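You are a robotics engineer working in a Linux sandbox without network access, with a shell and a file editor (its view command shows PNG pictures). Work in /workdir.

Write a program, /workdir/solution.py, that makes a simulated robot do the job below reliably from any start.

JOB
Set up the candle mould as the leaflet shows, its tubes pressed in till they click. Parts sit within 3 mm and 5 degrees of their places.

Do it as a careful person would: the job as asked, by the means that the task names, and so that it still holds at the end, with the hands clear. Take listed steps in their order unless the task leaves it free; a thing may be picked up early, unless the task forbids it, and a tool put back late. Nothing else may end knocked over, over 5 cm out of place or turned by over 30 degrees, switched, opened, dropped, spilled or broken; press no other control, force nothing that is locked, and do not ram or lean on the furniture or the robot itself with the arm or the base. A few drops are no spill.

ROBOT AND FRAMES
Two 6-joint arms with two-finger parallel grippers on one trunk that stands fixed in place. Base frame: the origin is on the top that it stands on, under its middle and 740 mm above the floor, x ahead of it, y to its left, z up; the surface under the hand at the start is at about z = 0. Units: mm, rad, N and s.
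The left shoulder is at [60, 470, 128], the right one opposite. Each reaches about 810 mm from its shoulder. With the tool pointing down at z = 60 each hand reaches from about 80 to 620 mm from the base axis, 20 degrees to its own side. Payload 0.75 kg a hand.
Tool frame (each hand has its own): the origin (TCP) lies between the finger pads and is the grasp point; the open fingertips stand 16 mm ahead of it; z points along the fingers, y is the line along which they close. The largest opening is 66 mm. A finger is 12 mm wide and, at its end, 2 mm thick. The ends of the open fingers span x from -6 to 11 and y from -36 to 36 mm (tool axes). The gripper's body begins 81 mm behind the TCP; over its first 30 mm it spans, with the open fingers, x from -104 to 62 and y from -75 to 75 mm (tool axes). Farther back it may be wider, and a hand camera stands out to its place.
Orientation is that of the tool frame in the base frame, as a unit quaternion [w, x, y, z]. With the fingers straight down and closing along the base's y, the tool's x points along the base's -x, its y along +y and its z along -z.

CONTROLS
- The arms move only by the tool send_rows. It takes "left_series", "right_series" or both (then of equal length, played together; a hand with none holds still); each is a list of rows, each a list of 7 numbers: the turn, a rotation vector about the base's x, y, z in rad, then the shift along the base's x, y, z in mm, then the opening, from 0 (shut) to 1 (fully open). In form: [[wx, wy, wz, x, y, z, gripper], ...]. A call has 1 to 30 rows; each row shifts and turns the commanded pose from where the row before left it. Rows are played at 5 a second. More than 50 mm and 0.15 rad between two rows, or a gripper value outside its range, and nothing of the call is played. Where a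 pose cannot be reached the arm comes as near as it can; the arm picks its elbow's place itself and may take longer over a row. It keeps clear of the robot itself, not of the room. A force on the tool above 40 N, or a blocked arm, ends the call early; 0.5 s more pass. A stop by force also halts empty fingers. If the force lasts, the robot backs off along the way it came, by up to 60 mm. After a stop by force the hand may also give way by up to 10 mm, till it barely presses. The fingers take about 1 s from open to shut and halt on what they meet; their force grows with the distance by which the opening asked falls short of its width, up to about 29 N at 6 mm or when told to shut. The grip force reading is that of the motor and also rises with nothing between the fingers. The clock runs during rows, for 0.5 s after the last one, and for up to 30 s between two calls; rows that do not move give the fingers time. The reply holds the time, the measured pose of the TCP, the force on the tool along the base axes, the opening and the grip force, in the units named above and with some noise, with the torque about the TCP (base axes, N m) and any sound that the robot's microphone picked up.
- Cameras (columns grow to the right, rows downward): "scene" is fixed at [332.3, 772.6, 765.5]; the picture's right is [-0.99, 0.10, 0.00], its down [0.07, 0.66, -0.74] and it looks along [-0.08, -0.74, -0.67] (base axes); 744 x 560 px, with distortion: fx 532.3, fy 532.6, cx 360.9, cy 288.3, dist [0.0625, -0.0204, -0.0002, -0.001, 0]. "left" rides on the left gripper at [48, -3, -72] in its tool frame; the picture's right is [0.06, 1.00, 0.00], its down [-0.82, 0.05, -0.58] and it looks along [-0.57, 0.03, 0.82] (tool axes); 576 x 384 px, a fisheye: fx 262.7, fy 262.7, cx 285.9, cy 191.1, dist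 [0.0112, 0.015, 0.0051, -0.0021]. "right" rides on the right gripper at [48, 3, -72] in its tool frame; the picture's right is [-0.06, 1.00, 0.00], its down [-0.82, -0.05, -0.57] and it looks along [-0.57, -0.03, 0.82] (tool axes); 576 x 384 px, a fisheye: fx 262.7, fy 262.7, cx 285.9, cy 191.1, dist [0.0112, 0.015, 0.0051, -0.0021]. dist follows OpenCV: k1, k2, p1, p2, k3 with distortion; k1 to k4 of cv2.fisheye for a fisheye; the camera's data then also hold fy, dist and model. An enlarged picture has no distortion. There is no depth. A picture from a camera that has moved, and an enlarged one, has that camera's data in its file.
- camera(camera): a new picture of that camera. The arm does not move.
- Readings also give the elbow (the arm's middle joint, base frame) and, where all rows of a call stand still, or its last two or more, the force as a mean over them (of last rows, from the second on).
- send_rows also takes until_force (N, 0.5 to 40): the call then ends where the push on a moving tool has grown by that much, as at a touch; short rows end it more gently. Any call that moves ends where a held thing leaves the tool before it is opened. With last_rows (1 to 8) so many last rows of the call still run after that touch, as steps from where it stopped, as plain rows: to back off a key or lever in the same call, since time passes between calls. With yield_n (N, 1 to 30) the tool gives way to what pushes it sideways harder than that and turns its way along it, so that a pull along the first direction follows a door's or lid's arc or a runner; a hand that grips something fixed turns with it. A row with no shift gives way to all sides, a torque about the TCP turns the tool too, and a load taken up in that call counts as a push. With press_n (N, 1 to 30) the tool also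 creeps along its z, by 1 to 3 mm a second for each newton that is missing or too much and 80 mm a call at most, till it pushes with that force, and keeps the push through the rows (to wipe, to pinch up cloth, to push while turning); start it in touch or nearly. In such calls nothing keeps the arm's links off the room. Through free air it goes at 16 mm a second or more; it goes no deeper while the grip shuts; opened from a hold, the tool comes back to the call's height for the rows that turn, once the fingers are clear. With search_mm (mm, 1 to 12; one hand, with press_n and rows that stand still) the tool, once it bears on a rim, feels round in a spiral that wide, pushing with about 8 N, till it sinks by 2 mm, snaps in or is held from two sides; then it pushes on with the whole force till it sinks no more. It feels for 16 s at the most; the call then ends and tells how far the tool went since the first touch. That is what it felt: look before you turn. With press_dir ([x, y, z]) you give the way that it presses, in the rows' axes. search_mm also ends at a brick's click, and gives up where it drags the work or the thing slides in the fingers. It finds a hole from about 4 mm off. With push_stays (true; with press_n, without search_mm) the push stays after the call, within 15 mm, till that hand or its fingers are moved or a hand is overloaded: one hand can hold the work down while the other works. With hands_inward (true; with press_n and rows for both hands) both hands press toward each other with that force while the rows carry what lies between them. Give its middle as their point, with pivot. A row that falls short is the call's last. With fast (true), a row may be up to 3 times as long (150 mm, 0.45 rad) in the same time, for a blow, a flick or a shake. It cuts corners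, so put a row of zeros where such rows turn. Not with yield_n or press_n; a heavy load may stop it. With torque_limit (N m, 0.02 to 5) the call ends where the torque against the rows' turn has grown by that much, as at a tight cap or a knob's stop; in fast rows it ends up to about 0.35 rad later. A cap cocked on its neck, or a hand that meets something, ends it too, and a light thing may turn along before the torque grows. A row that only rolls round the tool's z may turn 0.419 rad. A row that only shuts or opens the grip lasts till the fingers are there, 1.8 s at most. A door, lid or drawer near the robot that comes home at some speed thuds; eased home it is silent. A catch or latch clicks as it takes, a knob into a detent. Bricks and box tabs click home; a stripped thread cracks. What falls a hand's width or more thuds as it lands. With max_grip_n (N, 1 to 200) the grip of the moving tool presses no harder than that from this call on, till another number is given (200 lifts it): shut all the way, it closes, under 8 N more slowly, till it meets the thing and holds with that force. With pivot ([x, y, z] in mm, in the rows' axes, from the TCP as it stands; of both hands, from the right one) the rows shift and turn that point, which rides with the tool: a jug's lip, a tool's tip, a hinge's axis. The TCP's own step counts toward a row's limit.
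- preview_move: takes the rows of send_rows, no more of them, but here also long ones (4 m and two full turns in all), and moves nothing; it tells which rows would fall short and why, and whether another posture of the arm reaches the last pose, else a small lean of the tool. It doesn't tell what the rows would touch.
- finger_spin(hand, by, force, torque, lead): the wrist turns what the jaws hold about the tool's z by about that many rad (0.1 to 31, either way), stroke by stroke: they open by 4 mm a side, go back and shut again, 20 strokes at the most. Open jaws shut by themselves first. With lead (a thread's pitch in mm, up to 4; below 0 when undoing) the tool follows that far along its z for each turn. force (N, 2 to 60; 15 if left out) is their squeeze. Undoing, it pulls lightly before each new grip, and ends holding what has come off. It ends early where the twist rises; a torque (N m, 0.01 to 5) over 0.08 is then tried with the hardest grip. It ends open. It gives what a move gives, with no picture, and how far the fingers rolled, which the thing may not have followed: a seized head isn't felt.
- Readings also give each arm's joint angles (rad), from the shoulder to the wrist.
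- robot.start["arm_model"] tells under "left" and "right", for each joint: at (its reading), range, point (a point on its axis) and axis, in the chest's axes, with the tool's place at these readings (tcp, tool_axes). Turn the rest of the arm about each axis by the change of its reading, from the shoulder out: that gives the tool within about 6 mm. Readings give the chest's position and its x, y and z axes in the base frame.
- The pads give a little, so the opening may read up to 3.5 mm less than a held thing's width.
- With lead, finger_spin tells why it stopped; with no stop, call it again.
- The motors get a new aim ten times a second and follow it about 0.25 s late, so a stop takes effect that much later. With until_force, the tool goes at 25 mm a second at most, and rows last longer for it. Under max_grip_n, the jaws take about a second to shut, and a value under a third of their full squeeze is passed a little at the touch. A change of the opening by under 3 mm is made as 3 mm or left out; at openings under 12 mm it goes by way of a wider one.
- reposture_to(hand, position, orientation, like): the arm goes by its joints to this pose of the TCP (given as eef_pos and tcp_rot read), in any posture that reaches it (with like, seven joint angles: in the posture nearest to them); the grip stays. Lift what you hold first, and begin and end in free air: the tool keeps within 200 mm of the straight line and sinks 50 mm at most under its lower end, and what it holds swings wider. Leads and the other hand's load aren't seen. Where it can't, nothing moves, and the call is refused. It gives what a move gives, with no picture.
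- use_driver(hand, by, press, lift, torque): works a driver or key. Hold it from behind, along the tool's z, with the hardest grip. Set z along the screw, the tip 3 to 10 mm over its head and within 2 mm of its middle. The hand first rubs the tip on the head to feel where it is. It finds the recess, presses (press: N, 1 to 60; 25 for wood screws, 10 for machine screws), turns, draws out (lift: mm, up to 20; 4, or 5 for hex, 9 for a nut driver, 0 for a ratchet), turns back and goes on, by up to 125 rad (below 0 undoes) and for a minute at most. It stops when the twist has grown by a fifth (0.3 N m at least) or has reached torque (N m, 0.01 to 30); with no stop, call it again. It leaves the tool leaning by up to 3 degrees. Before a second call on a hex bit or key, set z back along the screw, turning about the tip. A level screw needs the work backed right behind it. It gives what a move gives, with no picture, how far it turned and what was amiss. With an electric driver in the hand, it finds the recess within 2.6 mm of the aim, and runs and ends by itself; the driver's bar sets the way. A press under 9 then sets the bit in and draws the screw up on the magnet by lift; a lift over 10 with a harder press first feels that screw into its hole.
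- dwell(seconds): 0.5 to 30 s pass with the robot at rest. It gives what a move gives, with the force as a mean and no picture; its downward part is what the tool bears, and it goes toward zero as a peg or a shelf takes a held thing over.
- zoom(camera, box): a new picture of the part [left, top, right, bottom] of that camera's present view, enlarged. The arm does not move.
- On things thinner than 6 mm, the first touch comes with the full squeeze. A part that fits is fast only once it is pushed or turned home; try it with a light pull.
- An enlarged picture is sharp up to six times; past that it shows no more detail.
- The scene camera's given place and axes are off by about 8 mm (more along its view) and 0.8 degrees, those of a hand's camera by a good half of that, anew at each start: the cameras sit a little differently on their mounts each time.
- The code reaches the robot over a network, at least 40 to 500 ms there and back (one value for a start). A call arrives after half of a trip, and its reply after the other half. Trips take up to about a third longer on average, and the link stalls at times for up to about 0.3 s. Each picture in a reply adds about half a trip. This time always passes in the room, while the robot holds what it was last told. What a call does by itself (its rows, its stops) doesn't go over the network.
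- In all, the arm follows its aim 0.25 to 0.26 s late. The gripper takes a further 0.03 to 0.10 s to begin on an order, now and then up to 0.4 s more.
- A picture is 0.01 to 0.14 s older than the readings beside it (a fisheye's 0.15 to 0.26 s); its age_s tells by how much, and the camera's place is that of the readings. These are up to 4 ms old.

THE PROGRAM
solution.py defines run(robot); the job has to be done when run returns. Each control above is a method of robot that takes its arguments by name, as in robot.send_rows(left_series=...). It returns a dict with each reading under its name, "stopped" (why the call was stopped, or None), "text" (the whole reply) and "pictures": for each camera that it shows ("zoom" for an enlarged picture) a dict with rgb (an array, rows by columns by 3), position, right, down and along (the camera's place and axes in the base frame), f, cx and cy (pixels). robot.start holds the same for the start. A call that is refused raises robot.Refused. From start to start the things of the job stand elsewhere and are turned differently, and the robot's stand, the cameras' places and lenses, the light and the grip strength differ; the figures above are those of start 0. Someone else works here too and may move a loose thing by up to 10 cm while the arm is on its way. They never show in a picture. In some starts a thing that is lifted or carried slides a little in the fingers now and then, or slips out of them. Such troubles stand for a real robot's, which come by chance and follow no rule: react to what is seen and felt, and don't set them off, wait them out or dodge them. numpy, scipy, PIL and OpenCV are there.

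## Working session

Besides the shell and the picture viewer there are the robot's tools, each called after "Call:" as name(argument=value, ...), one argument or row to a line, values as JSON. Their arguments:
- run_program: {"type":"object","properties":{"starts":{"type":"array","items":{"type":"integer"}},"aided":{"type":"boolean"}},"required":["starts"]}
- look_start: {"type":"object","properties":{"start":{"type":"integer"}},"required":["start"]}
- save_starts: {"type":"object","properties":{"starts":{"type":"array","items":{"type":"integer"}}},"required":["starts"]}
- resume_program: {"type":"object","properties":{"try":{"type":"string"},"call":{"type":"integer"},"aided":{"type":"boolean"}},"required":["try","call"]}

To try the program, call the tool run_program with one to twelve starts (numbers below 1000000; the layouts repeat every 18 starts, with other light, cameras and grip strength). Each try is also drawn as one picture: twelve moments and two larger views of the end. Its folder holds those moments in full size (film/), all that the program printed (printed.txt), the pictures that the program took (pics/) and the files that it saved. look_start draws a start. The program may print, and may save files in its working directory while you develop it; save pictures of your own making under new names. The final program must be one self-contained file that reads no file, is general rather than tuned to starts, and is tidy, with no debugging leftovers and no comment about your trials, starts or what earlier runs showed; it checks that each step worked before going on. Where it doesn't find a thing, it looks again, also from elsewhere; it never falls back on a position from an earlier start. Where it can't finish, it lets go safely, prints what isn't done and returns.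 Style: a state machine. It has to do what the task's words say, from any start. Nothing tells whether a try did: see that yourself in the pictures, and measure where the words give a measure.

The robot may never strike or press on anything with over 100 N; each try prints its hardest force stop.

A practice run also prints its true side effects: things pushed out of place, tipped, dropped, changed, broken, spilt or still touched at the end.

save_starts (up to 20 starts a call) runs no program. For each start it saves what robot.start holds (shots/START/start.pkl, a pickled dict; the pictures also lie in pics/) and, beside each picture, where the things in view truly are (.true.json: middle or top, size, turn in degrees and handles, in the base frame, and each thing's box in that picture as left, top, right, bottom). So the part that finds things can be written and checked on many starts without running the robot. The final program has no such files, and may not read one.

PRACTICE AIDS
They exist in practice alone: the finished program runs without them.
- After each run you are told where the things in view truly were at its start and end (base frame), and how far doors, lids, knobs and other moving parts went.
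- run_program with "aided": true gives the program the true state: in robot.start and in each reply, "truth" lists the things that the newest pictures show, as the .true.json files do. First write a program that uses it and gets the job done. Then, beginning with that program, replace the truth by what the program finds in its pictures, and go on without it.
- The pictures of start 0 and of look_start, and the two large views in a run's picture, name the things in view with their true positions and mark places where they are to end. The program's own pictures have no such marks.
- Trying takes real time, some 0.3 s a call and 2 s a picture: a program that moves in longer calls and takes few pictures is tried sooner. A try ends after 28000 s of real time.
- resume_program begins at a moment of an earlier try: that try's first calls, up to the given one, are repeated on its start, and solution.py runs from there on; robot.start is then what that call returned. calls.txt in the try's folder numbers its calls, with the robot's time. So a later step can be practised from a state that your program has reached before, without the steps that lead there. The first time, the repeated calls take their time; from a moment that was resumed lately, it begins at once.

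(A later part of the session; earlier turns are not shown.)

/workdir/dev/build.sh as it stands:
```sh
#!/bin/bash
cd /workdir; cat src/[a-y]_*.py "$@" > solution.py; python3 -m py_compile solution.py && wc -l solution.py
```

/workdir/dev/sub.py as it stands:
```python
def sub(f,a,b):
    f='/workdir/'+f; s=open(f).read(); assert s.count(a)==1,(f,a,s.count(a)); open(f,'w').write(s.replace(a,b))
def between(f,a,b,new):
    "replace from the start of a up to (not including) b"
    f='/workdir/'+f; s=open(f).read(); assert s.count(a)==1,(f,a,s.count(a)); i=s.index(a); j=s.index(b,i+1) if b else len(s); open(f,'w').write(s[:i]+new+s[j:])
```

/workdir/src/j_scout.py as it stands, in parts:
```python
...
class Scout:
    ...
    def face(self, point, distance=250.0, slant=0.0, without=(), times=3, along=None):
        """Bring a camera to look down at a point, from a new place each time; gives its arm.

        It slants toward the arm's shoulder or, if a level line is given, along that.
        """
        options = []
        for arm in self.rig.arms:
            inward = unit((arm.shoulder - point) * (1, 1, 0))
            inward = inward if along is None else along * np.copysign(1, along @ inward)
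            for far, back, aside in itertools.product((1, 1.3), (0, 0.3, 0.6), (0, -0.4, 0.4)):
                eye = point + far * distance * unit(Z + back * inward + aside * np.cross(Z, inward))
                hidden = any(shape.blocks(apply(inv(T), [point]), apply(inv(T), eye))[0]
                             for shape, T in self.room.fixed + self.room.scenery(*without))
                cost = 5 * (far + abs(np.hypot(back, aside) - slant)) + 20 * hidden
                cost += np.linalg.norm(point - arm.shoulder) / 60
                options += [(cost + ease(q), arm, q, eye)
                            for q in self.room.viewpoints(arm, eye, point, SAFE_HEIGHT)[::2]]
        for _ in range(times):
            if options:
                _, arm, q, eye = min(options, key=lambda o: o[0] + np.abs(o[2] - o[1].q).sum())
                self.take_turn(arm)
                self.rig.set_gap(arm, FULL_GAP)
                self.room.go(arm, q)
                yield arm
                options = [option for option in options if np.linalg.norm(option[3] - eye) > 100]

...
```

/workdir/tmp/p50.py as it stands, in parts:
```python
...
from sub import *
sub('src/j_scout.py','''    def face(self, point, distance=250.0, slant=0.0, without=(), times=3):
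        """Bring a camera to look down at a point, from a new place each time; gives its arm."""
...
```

Call:
run_program(
  starts=[211,212,213,214,215,216,217,218,219,220],
)

```text
start 211: the program ran to its end; ended at 955 s after 444 calls; force stops 0; side effects: none; picture: runs/045_start211/film.png
truly, at the start (base frame, mm): pouring pan middle [125.0, -220.0, 13.0], turned -66.0 degrees; wick bar middle [366.0, -289.0, 9.0], turned -148.0 degrees; wick pin middle [370.0, 214.0, 79.0], turned -79.0 degrees; wick pin middle [381.0, 155.0, 79.0], turned -79.0 degrees; wick pin middle [392.0, 96.0, 79.0], turned -79.0 degrees; mould tube middle [511.0, 137.0, 14.0], turned -176.0 degrees; mould tube middle [117.0, 122.0, 14.0], turned 163.0 degrees; mould tube middle [375.0, 377.0, 14.0], turned 35.0 degrees; pin block middle [380.0, 156.0, 25.0], turned -79.0 degrees; tube block middle [280.0, 220.0, 11.0], turned -90.0 degrees; leaflet middle [671.0, -56.0, 133.0], turned -85.0 degrees
truly, at the end (base frame, mm): pouring pan middle [311.0, -51.0, 147.0], turned 90.0 degrees; wick bar middle [311.0, -50.0, 158.0], turned 90.0 degrees; wick pin middle [311.0, 9.0, 111.0], turned -31.0 degrees; wick pin middle [310.0, -51.0, 111.0], turned -45.0 degrees; wick pin middle [310.0, -110.0, 111.0], turned -101.0 degrees; mould tube middle [310.0, 10.0, 80.0], turned 63.0 degrees; mould tube middle [310.0, -50.0, 80.0], turned 94.0 degrees; mould tube middle [310.0, -110.0, 80.0], turned 60.0 degrees; tube block middle [280.0, 220.0, 11.0], turned -90.0 degrees; pin block middle [380.0, 156.0, 25.0], turned -79.0 degrees
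The candle mould is set up.

start 212: the program ran to its end; ended at 950 s after 406 calls; force stops 0; side effects: none; picture: runs/045_start212/film.png
truly, at the start (base frame, mm): pouring pan middle [161.0, -279.0, 13.0], turned -80.0 degrees; wick bar middle [359.0, -273.0, 9.0], turned 130.0 degrees; wick pin middle [383.0, 311.0, 79.0], turned -54.0 degrees; wick pin middle [418.0, 262.0, 79.0], turned -54.0 degrees; wick pin middle [453.0, 213.0, 79.0], turned -54.0 degrees; mould tube middle [417.0, 133.0, 14.0], turned 81.0 degrees; mould tube middle [186.0, 29.0, 14.0], turned -12.0 degrees; mould tube middle [243.0, 161.0, 14.0], turned 90.0 degrees; pin block middle [417.0, 262.0, 25.0], turned -54.0 degrees; tube block middle [230.0, 270.0, 11.0], turned -90.0 degrees; leaflet middle [632.0, -113.0, 133.0], turned -81.0 degrees
truly, at the end (base frame, mm): pouring pan middle [260.0, -1.0, 147.0], turned 90.0 degrees; wick bar middle [260.0, 0.0, 158.0], turned 90.0 degrees; wick pin middle [259.0, 0.0, 111.0], turned -179.0 degrees; wick pin middle [259.0, 60.0, 111.0], turned -120.0 degrees; wick pin middle [260.0, -61.0, 111.0], turned -57.0 degrees; mould tube middle [260.0, 60.0, 80.0], turned 65.0 degrees; mould tube middle [260.0, -60.0, 80.0], turned 165.0 degrees; mould tube middle [260.0, 0.0, 80.0], turned -47.0 degrees; pin block middle [415.0, 264.0, 25.0], turned -54.0 degrees; tube block middle [230.0, 270.0, 11.0], turned -90.0 degrees
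put_down: stopped in row 7 (left hand): the held thing left the tool; the commanded pose is now the measured one
choose: the tube is not where it was
choose: the tube is not where it was
gauge: the pins cannot be measured
The candle mould is set up.

start 213: the program ran to its end; ended at 829 s after 403 calls; force stops 0; side effects: none; picture: runs/045_start213/film.png
truly, at the start (base frame, mm): pouring pan middle [299.0, -337.0, 13.0], turned -135.0 degrees; wick bar middle [501.0, -132.0, 9.0], turned 170.0 degrees; wick pin middle [380.0, 145.0, 79.0], turned -71.0 degrees; wick pin middle [399.0, 88.0, 79.0], turned -71.0 degrees; wick pin middle [418.0, 31.0, 79.0], turned -71.0 degrees; mould tube middle [169.0, 277.0, 14.0], turned 18.0 degrees; mould tube middle [160.0, -3.0, 14.0], turned -58.0 degrees; mould tube middle [495.0, 344.0, 14.0], turned 124.0 degrees; pin block middle [397.0, 88.0, 25.0], turned -71.0 degrees; tube block middle [280.0, 220.0, 11.0], turned -90.0 degrees; leaflet middle [713.0, -127.0, 133.0], turned -89.0 degrees
truly, at the end (base frame, mm): pouring pan middle [310.0, -51.0, 147.0], turned 90.0 degrees; wick bar middle [310.0, -52.0, 158.0], turned -90.0 degrees; wick pin middle [310.0, 9.0, 111.0], turned -19.0 degrees; wick pin middle [310.0, -111.0, 111.0], turned -79.0 degrees; wick pin middle [309.0, -51.0, 111.0], turned -79.0 degrees; mould tube middle [310.0, -50.0, 80.0], turned 108.0 degrees; mould tube middle [310.0, -110.0, 80.0], turned 59.0 degrees; mould tube middle [310.0, 10.0, 80.0], turned 60.0 degrees; tube block middle [280.0, 220.0, 11.0], turned -90.0 degrees
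The candle mould is set up.

start 214: the program ran to its end; ended at 806 s after 399 calls; force stops 0; side effects: none; picture: runs/045_start214/film.png
truly, at the start (base frame, mm): pouring pan middle [331.0, 244.0, 13.0], turned 112.0 degrees; wick bar middle [-17.0, 169.0, 9.0], turned 10.0 degrees; wick pin middle [57.0, -302.0, 79.0], turned 106.0 degrees; wick pin middle [41.0, -245.0, 79.0], turned 106.0 degrees; wick pin middle [24.0, -187.0, 79.0], turned 106.0 degrees; mould tube middle [210.0, -83.0, 14.0], turned 156.0 degrees; mould tube middle [355.0, -257.0, 14.0], turned -87.0 degrees; mould tube middle [317.0, 32.0, 14.0], turned 105.0 degrees; tube block middle [170.0, -270.0, 11.0], turned 90.0 degrees
truly, at the end (base frame, mm): pouring pan middle [140.0, -1.0, 147.0], turned -90.0 degrees; wick bar middle [140.0, 0.0, 158.0], turned -90.0 degrees; wick pin middle [140.0, 0.0, 111.0], turned 35.0 degrees; wick pin middle [139.0, 60.0, 111.0], turned -14.0 degrees; wick pin middle [140.0, -60.0, 111.0], turned 31.0 degrees; mould tube middle [140.0, -60.0, 80.0], turned -73.0 degrees; mould tube middle [140.0, 60.0, 80.0], turned -105.0 degrees; mould tube middle [140.0, 0.0, 80.0], turned -15.0 degrees; tube block middle [170.0, -270.0, 11.0], turned 90.0 degrees
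The candle mould is set up.

start 215: the program ran to its end; ended at 764 s after 382 calls; force stops 0; side effects: none; picture: runs/045_start215/film.png
truly, at the start (base frame, mm): pouring pan middle [190.0, -224.0, 13.0], turned 104.0 degrees; wick bar middle [432.0, -234.0, 9.0], turned -131.0 degrees; wick pin middle [470.0, 160.0, 79.0], turned -91.0 degrees; wick pin middle [469.0, 100.0, 79.0], turned -91.0 degrees; wick pin middle [468.0, 40.0, 79.0], turned -91.0 degrees; mould tube middle [401.0, 281.0, 14.0], turned 9.0 degrees; mould tube middle [209.0, 385.0, 14.0], turned -167.0 degrees; mould tube middle [382.0, -179.0, 14.0], turned 81.0 degrees; tube block middle [280.0, 220.0, 11.0], turned -90.0 degrees; pin block middle [468.0, 101.0, 25.0], turned -91.0 degrees; leaflet middle [666.0, 9.0, 133.0], turned -79.0 degrees
truly, at the end (base frame, mm): pouring pan middle [311.0, -51.0, 147.0], turned -90.0 degrees; wick bar middle [310.0, -50.0, 158.0], turned 90.0 degrees; wick pin middle [310.0, 10.0, 111.0], turned -66.0 degrees; wick pin middle [310.0, -49.0, 111.0], turned -73.0 degrees; wick pin middle [311.0, -110.0, 111.0], turned -77.0 degrees; mould tube middle [310.0, -50.0, 80.0], turned -13.0 degrees; mould tube middle [310.0, 10.0, 80.0], turned -13.0 degrees; mould tube middle [310.0, -110.0, 80.0], turned -179.0 degrees; tube block middle [280.0, 220.0, 11.0], turned -90.0 degrees
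The candle mould is set up.

start 216: the program ran to its end; ended at 775 s after 399 calls; force stops 0; side effects: none; picture: runs/045_start216/film.png
truly, at the start (base frame, mm): pouring pan middle [304.0, 391.0, 13.0], turned 9.0 degrees; wick bar middle [25.0, 196.0, 9.0], turned 128.0 degrees; wick pin middle [11.0, -237.0, 79.0], turned 95.0 degrees; wick pin middle [6.0, -178.0, 79.0], turned 95.0 degrees; wick pin middle [2.0, -118.0, 79.0], turned 95.0 degrees; mould tube middle [311.0, -255.0, 14.0], turned -22.0 degrees; mould tube middle [211.0, -273.0, 14.0], turned -178.0 degrees; mould tube middle [255.0, 132.0, 14.0], turned -169.0 degrees; tube block middle [299.0, -165.0, 11.0], turned 71.0 degrees; pin block middle [7.0, -178.0, 25.0], turned 94.0 degrees
truly, at the end (base frame, mm): pouring pan middle [190.0, 49.0, 147.0], turned -90.0 degrees; wick bar middle [190.0, 50.0, 158.0], turned -90.0 degrees; wick pin middle [189.0, 50.0, 111.0], turned 18.0 degrees; wick pin middle [190.0, -9.0, 111.0], turned 57.0 degrees; wick pin middle [190.0, 111.0, 111.0], turned 40.0 degrees; mould tube middle [190.0, -10.0, 80.0], turned -175.0 degrees; mould tube middle [190.0, 110.0, 80.0], turned -109.0 degrees; mould tube middle [190.0, 50.0, 80.0], turned -93.0 degrees; tube block middle [299.0, -165.0, 11.0], turned 71.0 degrees
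The candle mould is set up.

start 217: the program ran to its end; ended at 762 s after 376 calls; force stops 0; side effects: none; picture: runs/045_start217/film.png
truly, at the start (base frame, mm): pouring pan middle [328.0, 230.0, 13.0], turned -2.0 degrees; wick bar middle [145.0, 138.0, 9.0], turned 15.0 degrees; wick pin middle [99.0, -309.0, 79.0], turned 90.0 degrees; wick pin middle [99.0, -249.0, 79.0], turned 90.0 degrees; wick pin middle [99.0, -189.0, 79.0], turned 90.0 degrees; mould tube middle [164.0, -308.0, 14.0], turned 7.0 degrees; mould tube middle [267.0, -430.0, 14.0], turned 89.0 degrees; mould tube middle [-34.0, -180.0, 14.0], turned -14.0 degrees; tube block middle [220.0, -270.0, 11.0], turned 90.0 degrees; pin block middle [100.0, -250.0, 25.0], turned 90.0 degrees
truly, at the end (base frame, mm): pouring pan middle [189.0, 0.0, 147.0], turned -90.0 degrees; wick bar middle [189.0, 1.0, 158.0], turned -90.0 degrees; wick pin middle [188.0, 1.0, 111.0], turned 15.0 degrees; wick pin middle [189.0, 61.0, 111.0], turned 85.0 degrees; wick pin middle [189.0, -59.0, 111.0], turned -160.0 degrees; mould tube middle [190.0, 0.0, 80.0], turned -107.0 degrees; mould tube middle [190.0, 60.0, 80.0], turned -104.0 degrees; mould tube middle [190.0, -60.0, 80.0], turned -134.0 degrees; tube block middle [220.0, -270.0, 11.0], turned 90.0 degrees; pin block middle [100.0, -250.0, 25.0], turned 90.0 degrees
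The candle mould is set up.

start 218: the program ran to its end; ended at 888 s after 376 calls; force stops 0; side effects: none; picture: runs/045_start218/film.png
truly, at the start (base frame, mm): pouring pan middle [194.0, -308.0, 13.0], turned 135.0 degrees; wick bar middle [438.0, -158.0, 9.0], turned -161.0 degrees; wick pin middle [536.0, 261.0, 79.0], turned -99.0 degrees; wick pin middle [526.0, 201.0, 79.0], turned -99.0 degrees; wick pin middle [517.0, 142.0, 79.0], turned -99.0 degrees; mould tube middle [418.0, 178.0, 14.0], turned -110.0 degrees; mould tube middle [281.0, 491.0, 14.0], turned 47.0 degrees; mould tube middle [381.0, 284.0, 14.0], turned 167.0 degrees; tube block middle [280.0, 320.0, 11.0], turned -90.0 degrees; pin block middle [525.0, 202.0, 25.0], turned -99.0 degrees; leaflet middle [700.0, 19.0, 133.0], turned -93.0 degrees
truly, at the end (base frame, mm): pouring pan middle [310.0, 50.0, 147.0], turned 90.0 degrees; wick bar middle [310.0, 50.0, 158.0], turned -91.0 degrees; wick pin middle [311.0, 109.0, 111.0], turned -74.0 degrees; wick pin middle [310.0, 50.0, 111.0], turned -77.0 degrees; wick pin middle [310.0, -10.0, 111.0], turned -74.0 degrees; mould tube middle [310.0, -10.0, 80.0], turned -64.0 degrees; mould tube middle [310.0, 50.0, 80.0], turned -15.0 degrees; mould tube middle [310.0, 110.0, 80.0], turned -14.0 degrees; tube block middle [280.0, 320.0, 11.0], turned -90.0 degrees; pin block middle [524.0, 202.0, 25.0], turned -99.0 degrees
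carry: stopped in row 5 (left hand): the held thing left the tool; the commanded pose is now the measured one
The candle mould is set up.

start 219: the program ran to its end; ended at 853 s after 425 calls; force stops 0; side effects: none; picture: runs/045_start219/film.png
truly, at the start (base frame, mm): pouring pan middle [282.0, -318.0, 13.0], turned 135.0 degrees; wick bar middle [170.0, -18.0, 9.0], turned 100.0 degrees; wick pin middle [517.0, 226.0, 79.0], turned -119.0 degrees; wick pin middle [487.0, 174.0, 79.0], turned -119.0 degrees; wick pin middle [458.0, 121.0, 79.0], turned -119.0 degrees; mould tube middle [527.0, 339.0, 14.0], turned 25.0 degrees; mould tube middle [149.0, 165.0, 14.0], turned 32.0 degrees; mould tube middle [281.0, 378.0, 14.0], turned 95.0 degrees; tube block middle [280.0, 220.0, 11.0], turned -90.0 degrees; pin block middle [487.0, 175.0, 25.0], turned -119.0 degrees
truly, at the end (base frame, mm): pouring pan middle [311.0, -49.0, 147.0], turned -90.0 degrees; wick bar middle [310.0, -50.0, 158.0], turned -90.0 degrees; wick pin middle [310.0, 10.0, 111.0], turned -104.0 degrees; wick pin middle [310.0, -50.0, 111.0], turned -88.0 degrees; wick pin middle [310.0, -110.0, 111.0], turned -113.0 degrees; mould tube middle [310.0, -50.0, 80.0], turned 78.0 degrees; mould tube middle [310.0, 10.0, 80.0], turned 76.0 degrees; mould tube middle [310.0, -110.0, 80.0], turned -30.0 degrees; tube block middle [280.0, 220.0, 11.0], turned -90.0 degrees; pin block middle [487.0, 175.0, 25.0], turned -119.0 degrees
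take: the tube is not under the hand
The candle mould is set up.

start 220: the program ran to its end; ended at 895 s after 393 calls; force stops 0; side effects: none; picture: runs/045_start220/film.png
truly, at the start (base frame, mm): pouring pan middle [198.0, -256.0, 13.0], turned 122.0 degrees; wick bar middle [387.0, -409.0, 9.0], turned 123.0 degrees; wick pin middle [387.0, 245.0, 79.0], turned -102.0 degrees; wick pin middle [374.0, 186.0, 79.0], turned -102.0 degrees; wick pin middle [362.0, 127.0, 79.0], turned -102.0 degrees; mould tube middle [148.0, -32.0, 14.0], turned -66.0 degrees; mould tube middle [253.0, 402.0, 14.0], turned 21.0 degrees; mould tube middle [243.0, -46.0, 14.0], turned -10.0 degrees; pin block middle [373.0, 187.0, 25.0], turned -102.0 degrees; leaflet middle [568.0, -71.0, 133.0], turned -98.0 degrees; tube block middle [280.0, 220.0, 11.0], turned -90.0 degrees
truly, at the end (base frame, mm): pouring pan middle [311.0, -49.0, 147.0], turned 90.0 degrees; wick bar middle [310.0, -50.0, 158.0], turned 90.0 degrees; wick pin middle [311.0, 10.0, 111.0], turned -82.0 degrees; wick pin middle [310.0, -50.0, 111.0], turned -36.0 degrees; wick pin middle [311.0, -109.0, 111.0], turned -56.0 degrees; mould tube middle [310.0, 10.0, 80.0], turned 60.0 degrees; mould tube middle [310.0, -50.0, 80.0], turned 89.0 degrees; mould tube middle [310.0, -110.0, 80.0], turned 180.0 degrees; tube block middle [280.0, 220.0, 11.0], turned -90.0 degrees; pin block middle [373.0, 187.0, 25.0], turned -102.0 degrees
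The candle mould is set up.
```

```bash
cd /workdir; for d in runs/045_start*; do echo "== $d $(tail -1 $d/out.txt)"; grep -h "GAUGE\|SHOVE\|gaps\|gauge stand\|Trace\|HEARD.*pop\|PRINT [^T]" $d/out.txt | cut -c1-150; done
```

```text
== runs/045_start211 [444] END real 760 cpu 113 MB 251
[421]    fit200 gauge stand 0.89 n290 m0.69 [-0.3 -0.3 -0.1  0.4 -0.7  1.5]
[421]    GAUGE right [-53. -72. 327.] [(-110, 0.9, -1.9), (-50, 0.7, -1.5), (10, 1.7, -1.1)]
[421]    SHOVE right -110 [-0.9  1.9 -0. ] 6.9
[434]    gaps [35.6, 18.6, 35.6, 35.6]
[443]    fit221 gauge stand 0.90 n611 m0.68 [-0.1 -0.3  0.1 -0.4  0.2  1.1]
[443]    GAUGE right [-97. -66. 311.] [(-110, 0.2, 0.5), (-50, 0.6, -0.4), (10, 1.7, -0.0)]
== runs/045_start212 [406] END real 829 cpu 168 MB 245
[146] PRINT put_down: stopped in row 7 (left hand): the held thing left the tool; the commanded pose is now the measured one
[160] PRINT choose: the tube is not where it was
[166] PRINT choose: the tube is not where it was
[372]    fit233 gauge stand 0.89 n532 m0.55 [-0.   0.2  0.3  1.3 -0.8  1.6]
[372]    GAUGE left [-98.  63. 309.] []
[374]    fit237 gauge stand 0.66 n74 m0.37 [ 0.   0.   0.1  0.7 -0.3  1.6]
[374]    GAUGE left [ -1.  75. 335.] []
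[376]    fit238 gauge stand 0.89 n251 m0.52 [-0.3  0.5  0.1  0.4 -0.7  2. ]
[376]    GAUGE left [-52. -71. 330.] []
[376] PRINT gauge: the pins cannot be measured
[384]    fit254 gauge stand 0.90 n544 m0.53 [-0.2  0.4  0.1  1.  -0.7  1.1]
[384]    GAUGE left [-103.    1.  320.] [(-60, 0.8, -0.2), (0, 0.5, 0.1), (60, 2.1, 0.9)]
[384]    SHOVE left 60 [-2.1 -0.9 -0. ] 8.1
[396]    gaps [36.0, 18.0, 36.0, 36.0]
[405]    fit275 gauge stand 0.90 n278 m0.57 [ 0.2  0.3  0.   0.2 -0.8  1.9]
[405]    GAUGE left [-53.  72. 327.] [(-60, -0.1, -0.8), (0, -0.9, -0.7), (60, -1.0, -0.6)]
== runs/045_start213 [403] END real 715 cpu 117 MB 237
[371]    fit190 gauge stand 0.93 n229 m0.62 [ 0.1  0.1  0.1  1.2 -0.2  0.9]
[371]    GAUGE right [-52. -73. 327.] []
[373]    fit191 gauge stand 0.93 n630 m0.64 [0.1 0.3 0.  0.4 0.  0.8]
[373]    GAUGE right [-135.   -2.  373.] [(-110, 0.2, -1.0), (-50, -0.4, -1.3), (10, -0.2, -2.1)]
[373]    SHOVE left 10 [ 0.2  2.1 -0. ] 22.9
[388]    gaps [35.5, 19.5, 35.5, 35.5]
[402]    fit218 gauge stand 0.88 n503 m0.62 [ 0.1  0.1 -0.   0.7  0.4  1.2]
[402]    GAUGE right [-96. -65. 311.] [(-110, 0.5, -0.8), (-50, -0.2, -1.0), (10, 0.2, -0.5)]
== runs/045_start214 [399] END real 715 cpu 113 MB 255
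[206]    HEARD ['heard: pop'] play ['follow', 'line', 'lower', 'lower', 'set_in']
[392]    fit204 gauge stand 0.81 n252 m0.47 [-0.   0.2 -0.1 -0.6  0.2  0.3]
[392]    GAUGE right [-52. -70. 327.] []
[396]    fit205 gauge stand 0.72 n272 m0.48 [ 0.2  0.3  0.  -0.6  0.7 -0.5]
[396]    GAUGE left [-55.  72. 327.] []
[398]    fit209 gauge stand 0.85 n656 m0.62 [ 0.2 -0.  -0.  -0.5  1.  -1.6]
[398]    GAUGE left [-133.   -0.  373.] [(-60, -0.0, 0.1), (0, 0.4, -0.3), (60, -0.2, 0.2)]
== runs/045_start215 [382] END real 697 cpu 116 MB 221
[356]    fit205 gauge stand 0.84 n302 m0.58 [-0.4  0.1 -0.2 -1.5  0.7  1.5]
[356]    GAUGE left [-53.  73. 327.] [(-110, 1.7, -1.5), (-50, 1.3, -1.9), (10, 0.4, -1.7)]
[356]    SHOVE right -50 [-1.3  1.9 -0. ] 13.7
[370]    gaps [35.4, 18.4, 35.4, 35.4]
[381]    fit229 gauge stand 0.90 n343 m0.54 [ 0.4  0.3  0.1 -1.1 -0.5  1.5]
[381]    GAUGE right [-54. -71. 327.] [(-110, 0.7, 0.1), (-50, -0.2, 0.7), (10, 0.0, -0.2)]
== runs/045_start216 [399] END real 721 cpu 116 MB 249
[398]    fit217 gauge stand 0.83 n588 m0.57 [-0.3  0.6 -0.  -0.5 -1.3  0.6]
[398]    GAUGE left [-96.  64. 311.] [(-10, -0.2, 0.2), (50, -0.4, -0.1), (110, -0.4, 0.9)]
== runs/045_start217 [376] END real 677 cpu 107 MB 250
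[369]    fit203 gauge stand 0.84 n256 m0.54 [ 0.   0.5 -0.1 -0.2  0.4  0.6]
[369]    GAUGE right [-52. -71. 328.] []
[373]    fit204 gauge stand 0.65 n249 m0.43 [-0.4 -0.1 -0.1 -1.5  2.3  1.1]
[373]    GAUGE left [-51.  73. 327.] []
[375]    fit205 gauge stand 0.87 n552 m0.61 [-0.2 -0.  -0.1  1.5  0.2  2.5]
[375]    GAUGE left [-134.    1.  371.] [(-60, -0.7, 0.8), (0, -1.4, 1.3), (60, -1.1, 1.6)]
== runs/045_start218 [376] END real 717 cpu 115 MB 210
[66] PRINT carry: stopped in row 5 (left hand): the held thing left the tool; the commanded pose is now the measured one
[375]    fit205 gauge stand 0.90 n511 m0.65 [ 0.   0.4  0.  -1.1  0.4  0.9]
[375]    GAUGE left [-102.   -2.  320.] [(-10, 0.4, -0.1), (50, 0.4, 0.3), (110, 1.2, -0.2)]
== runs/045_start219 [425] END real 762 cpu 126 MB 213
[57] PRINT take: the tube is not under the hand
[348]    fit198 gauge stand 0.89 n318 m0.60 [-0.1 -0.3  0.  -0.3  1.3  0.7]
[348]    GAUGE right [-53. -72. 327.] [(-110, 2.4, 0.8), (-50, 2.4, 0.7), (10, 2.3, 0.6)]
[348]    SHOVE right -50 [-2.4 -0.7 -0. ] 14.3
[364]    gaps [35.9, 19.1, 35.9, 35.9]
[373]    fit219 gauge stand 0.91 n572 m0.59 [ 0.  -0.2  0.1  0.6  1.9  1.7]
[373]    GAUGE right [-101.   -0.  320.] [(-110, 2.3, 0.4), (-50, 1.0, 0.1), (10, 2.1, 0.3)]
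[373]    SHOVE right -110 [-2.3 -0.4 -0. ] 4.0
[385]    gaps [35.9, 17.9, 35.9, 35.9]
[396]    fit243 gauge stand 0.93 n371 m0.62 [-0.2  0.   0.  -0.9  0.3  1.4]
[396]    GAUGE right [-55. -72. 327.] [(-110, 0.2, 0.5), (-50, 0.6, 0.4), (10, 2.1, 0.4)]
[396]    SHOVE left 10 [-2.1 -0.4 -0. ] 18.6
[412]    gaps [35.5, 18.3, 35.5, 35.5]
[421]    fit264 gauge stand 0.97 n180 m0.66 [ 0.2  0.1  0.1  1.8 -0.9  0.6]
[421]    GAUGE left [-54.  71. 326.] []
[424]    fit265 gauge stand 0.86 n522 m0.55 [ 0.  -0.2  0.1 -0.2  1.7  1. ]
[424]    GAUGE right [-97. -66. 311.] [(-110, 0.4, 0.4), (-50, 0.2, 0.4), (10, 0.0, 0.6)]
== runs/045_start220 [393] END real 750 cpu 122 MB 233
[366]    fit194 gauge stand 0.93 n317 m0.66 [-0.  -0.3 -0.1  0.5 -0.3  0.8]
[366]    GAUGE right [-56. -73. 326.] [(-110, 1.4, 1.4), (-50, 1.7, 1.4), (10, 1.8, 0.6)]
[366]    SHOVE right -50 [-1.7 -1.4 -0. ] 16.1
[383]    gaps [36.0, 19.0, 36.0, 36.0]
[392]    fit215 gauge stand 0.92 n619 m0.65 [ 0.1 -0.3  0.1 -0.3  0.  -0.3]
[392]    GAUGE right [-101.   -1.  319.] [(-110, 1.0, 0.8), (-50, -0.0, 0.1), (10, 1.2, 0.1)]
```

```bash
cd /workdir; grep -n ">>\|PRINT\|HEARD\|SLANT" runs/045_start212/out.txt | sed -n 1,75p | cut -c1-150; echo; grep ">>\|PRINT\|HEARD\|lowered" runs/045_start214/out.txt | sed -n '/\[19[0-9]\]/,/\[25[0-9]\]/p' | cut -c1-150 | head -24; grep -c "HEARD.*snap" runs/045_start214/out.txt
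```

```text
1:[0] >> survey 0s c0 
3:[42] >> choose 88s c0 
34:[49] >> take 132s c0 ('right', 'tube', array([180.,  29.,  17.]), -60.0, np.float64(218.2), np.float64(37.9))
39:[62] >> carry 176s c0 
41:[65] >> set_in 186s c0 
53:[77] >> press 206s c0 
56:[80]    HEARD ['heard: snap'] play ['push', 'push', 'press_held', 'press', 'g']
58:[81] >> release 214s c1 
63:[84] >> choose 218s c1 
64:[84] >> take 218s c1 ('left', 'tube', array([410., 133.,  16.]), 60.0, np.float64(211.3), np.float64(45.9))
69:[97] >> carry 260s c1 
71:[99] >> set_in 266s c1 
83:[110] >> press 284s c1 
87:[114] >> release 292s c1 
92:[117] >> choose 296s c1 
93:[117] >> press_down 296s c1 
100:[128]    HEARD ['heard: snap'] play ['push', 'push', 'bear_down', 'press_down', 'g']
102:[132] >> choose 329s c2 
103:[132] >> take 329s c2 ('left', 'tube', array([236., 161.,  18.]), None, np.float64(218.7), np.float64(45.9))
108:[144] >> carry 354s c2 
110:[145] >> put_down 354s c2 
111:[146] PRINT put_down: stopped in row 7 (left hand): the held thing left the tool; the commanded pose is now the measured one
112:[146] >> recover 360s c2 
113:[149] >> choose 366s c2 
114:[149] >> check 366s c2 
123:[154] >> choose 371s c2 
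124:[154] >> search 371s c2 
126:[156] >> choose 378s c2 
147:[160] PRINT choose: the tube is not where it was
148:[160] >> recover 387s c2 
149:[160] >> choose 387s c2 
150:[160] >> search 387s c2 
152:[162] >> choose 392s c2 
173:[166] PRINT choose: the tube is not where it was
174:[166] >> recover 400s c2 
175:[166] >> choose 400s c2 
176:[166] >> search 400s c2 
177:[176]    SLANT tube 3 1000 0.75 n623 (array([348., 215.,  40.]), array([-0.58, -0.69, -0.43]))
179:[176] >> choose 418s c2 
180:[176] >> take 418s c2 ('left', 'tube', array([348., 215.,  40.]), 0.0, np.float64(17.6), np.float64(45.9))
185:[186] >> carry 463s c2 
187:[189] >> set_in 475s c2 
199:[196] >> press 486s c2 
202:[199]    HEARD ['heard: snap'] play ['push', 'push', 'press_held', 'press', 'g']
204:[200] >> release 495s c3 
209:[203] >> choose 499s c3 
228:[208] >> take 517s c3 ('right', 'pan', array([ 154., -277.,   11.]), 0.0, np.float64(8.0), np.float64(66.0))
233:[220] >> carry 544s c3 
238:[223] >> set_in 556s c3 
250:[231] >> release 568s c3 
255:[234] >> choose 572s c3 
274:[236] >> take 578s c3 ('right', 'bar', array([ 353., -273.,   10.]), 0.0, np.float64(9.1), np.float64(36.1))
279:[249] >> carry 606s c3 
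284:[251] >> set_in 613s c3 
293:[255] >> release 619s c3 
298:[258] >> choose 623s c3 
299:[258] >> take 623s c3 ('left', 'pin', array([376., 312., 144.]), 0.0, np.float64(8.2), np.float64(35.6))
304:[272] >> carry 661s c3 
306:[276] >> set_in 680s c3 
321:[290] >> release 704s c3 
326:[293] >> choose 708s c3 
327:[293] >> take 708s c3 ('left', 'pin', array([411., 263., 145.]), 60.0, np.float64(8.2), np.float64(35.6))
332:[306] >> carry 746s c3 
334:[310] >> set_in 763s c3 
349:[325] >> release 789s c3 
354:[328] >> choose 793s c3 
355:[328] >> take 793s c3 ('left', 'pin', array([447., 215., 145.]), -60.0, np.float64(16.1), np.float64(35.6))
360:[341] >> carry 827s c3 
362:[343] >> set_in 832s c3 
377:[360] >> release 861s c3 
382:[363] >> choose 865s c3 
383:[363] >> check 865s c3 
404:[370] >> choose 871s c3 
405:[370] >> gauge 871s c3 
415:[376] PRINT gauge: the pins cannot be measured

[193] >> carry 415s c3 
[196] >> set_in 424s c3 
[206]    HEARD ['heard: pop'] play ['follow', 'line', 'lower', 'lower', 'set_in']
[206]    lowered True [ 0.3  0.1  0.   0.2 -0.5  0.5] [-0.2, -4.1, 1.4] 53.5 32.6 ['heard: pop']
[206] >> release 440s c2 
[207]    HEARD ['heard: snap'] play ['set_gap', 'let_go', 'release', 'g', 'run']
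[209] >> choose 444s c3 
[211] >> take 450s c3 ('left', 'bar', array([-20., 167.,   9.]), 0.0, np.float64(10.4), np.float64(36.1))
[224] >> carry 476s c3 
[227] >> set_in 485s c3 
[247]    lowered True [-0.3 -0.1  0.1  0.2 -0.3  9.6] [0.5, -0.6, -1.6] 15.4 32.9 []
[247] >> release 513s c3 
[250] >> choose 517s c3 
4
```

View /workdir/runs/045_start212/film.png

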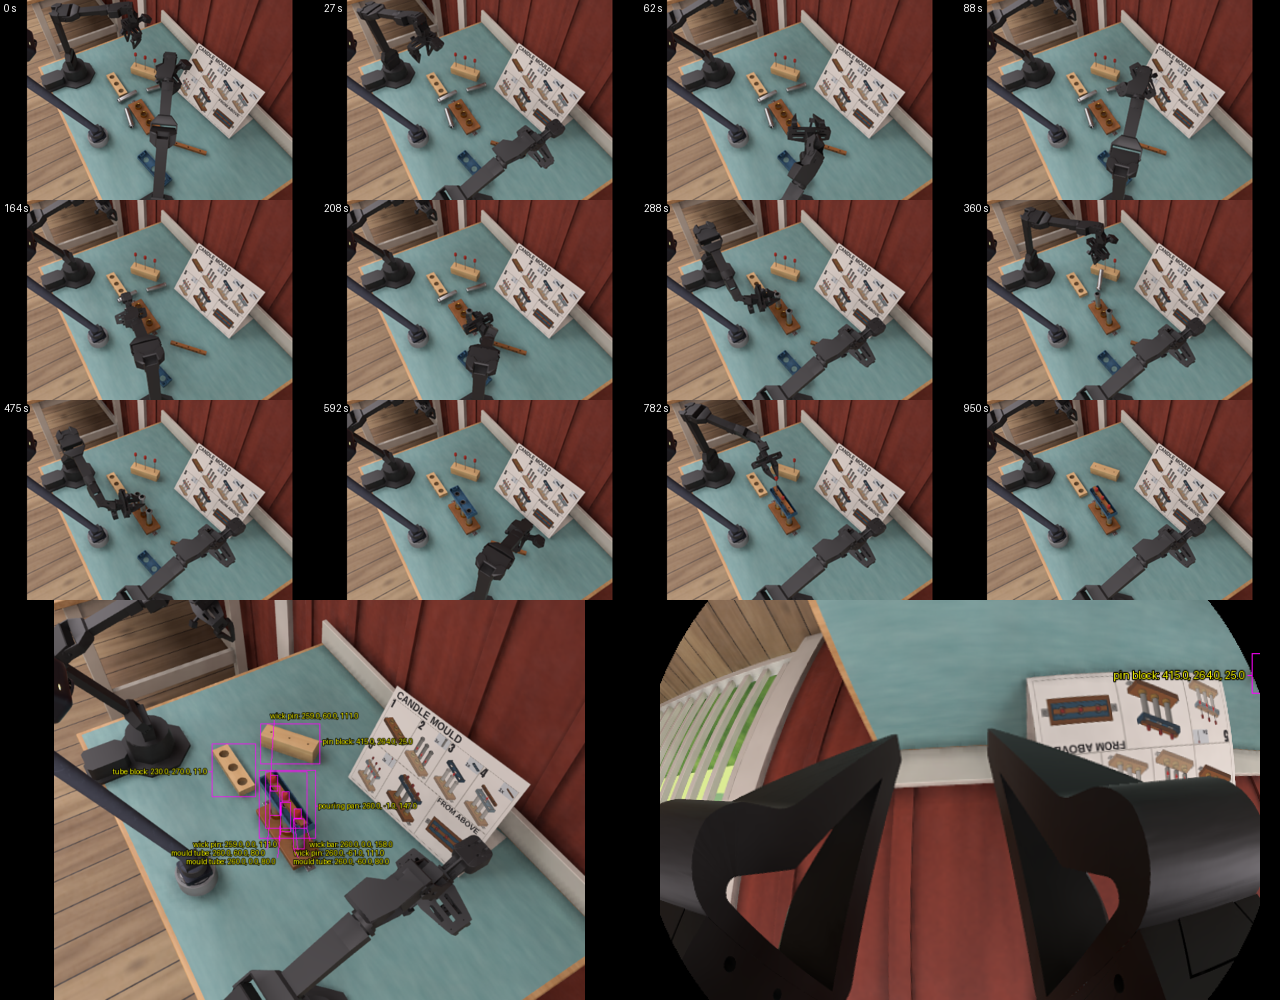

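```bash
cd /workdir; python3 - <<'EOF'
import sys; sys.path.insert(0,'dev')
from sub import *
sub('src/j_scout.py','''                cost += np.linalg.norm(point - arm.shoulder) / 60
''','''                cost += np.linalg.norm(point - arm.shoulder) / 60 + 20 * abs(back - slant) * (along is not None)
''')
EOF
awk 'length>120{print FILENAME": "FNR}' src/*.py; cp -r src bak/src_046; dev/build.sh dev/hooks.py
```

```text
2604 solution.py
```

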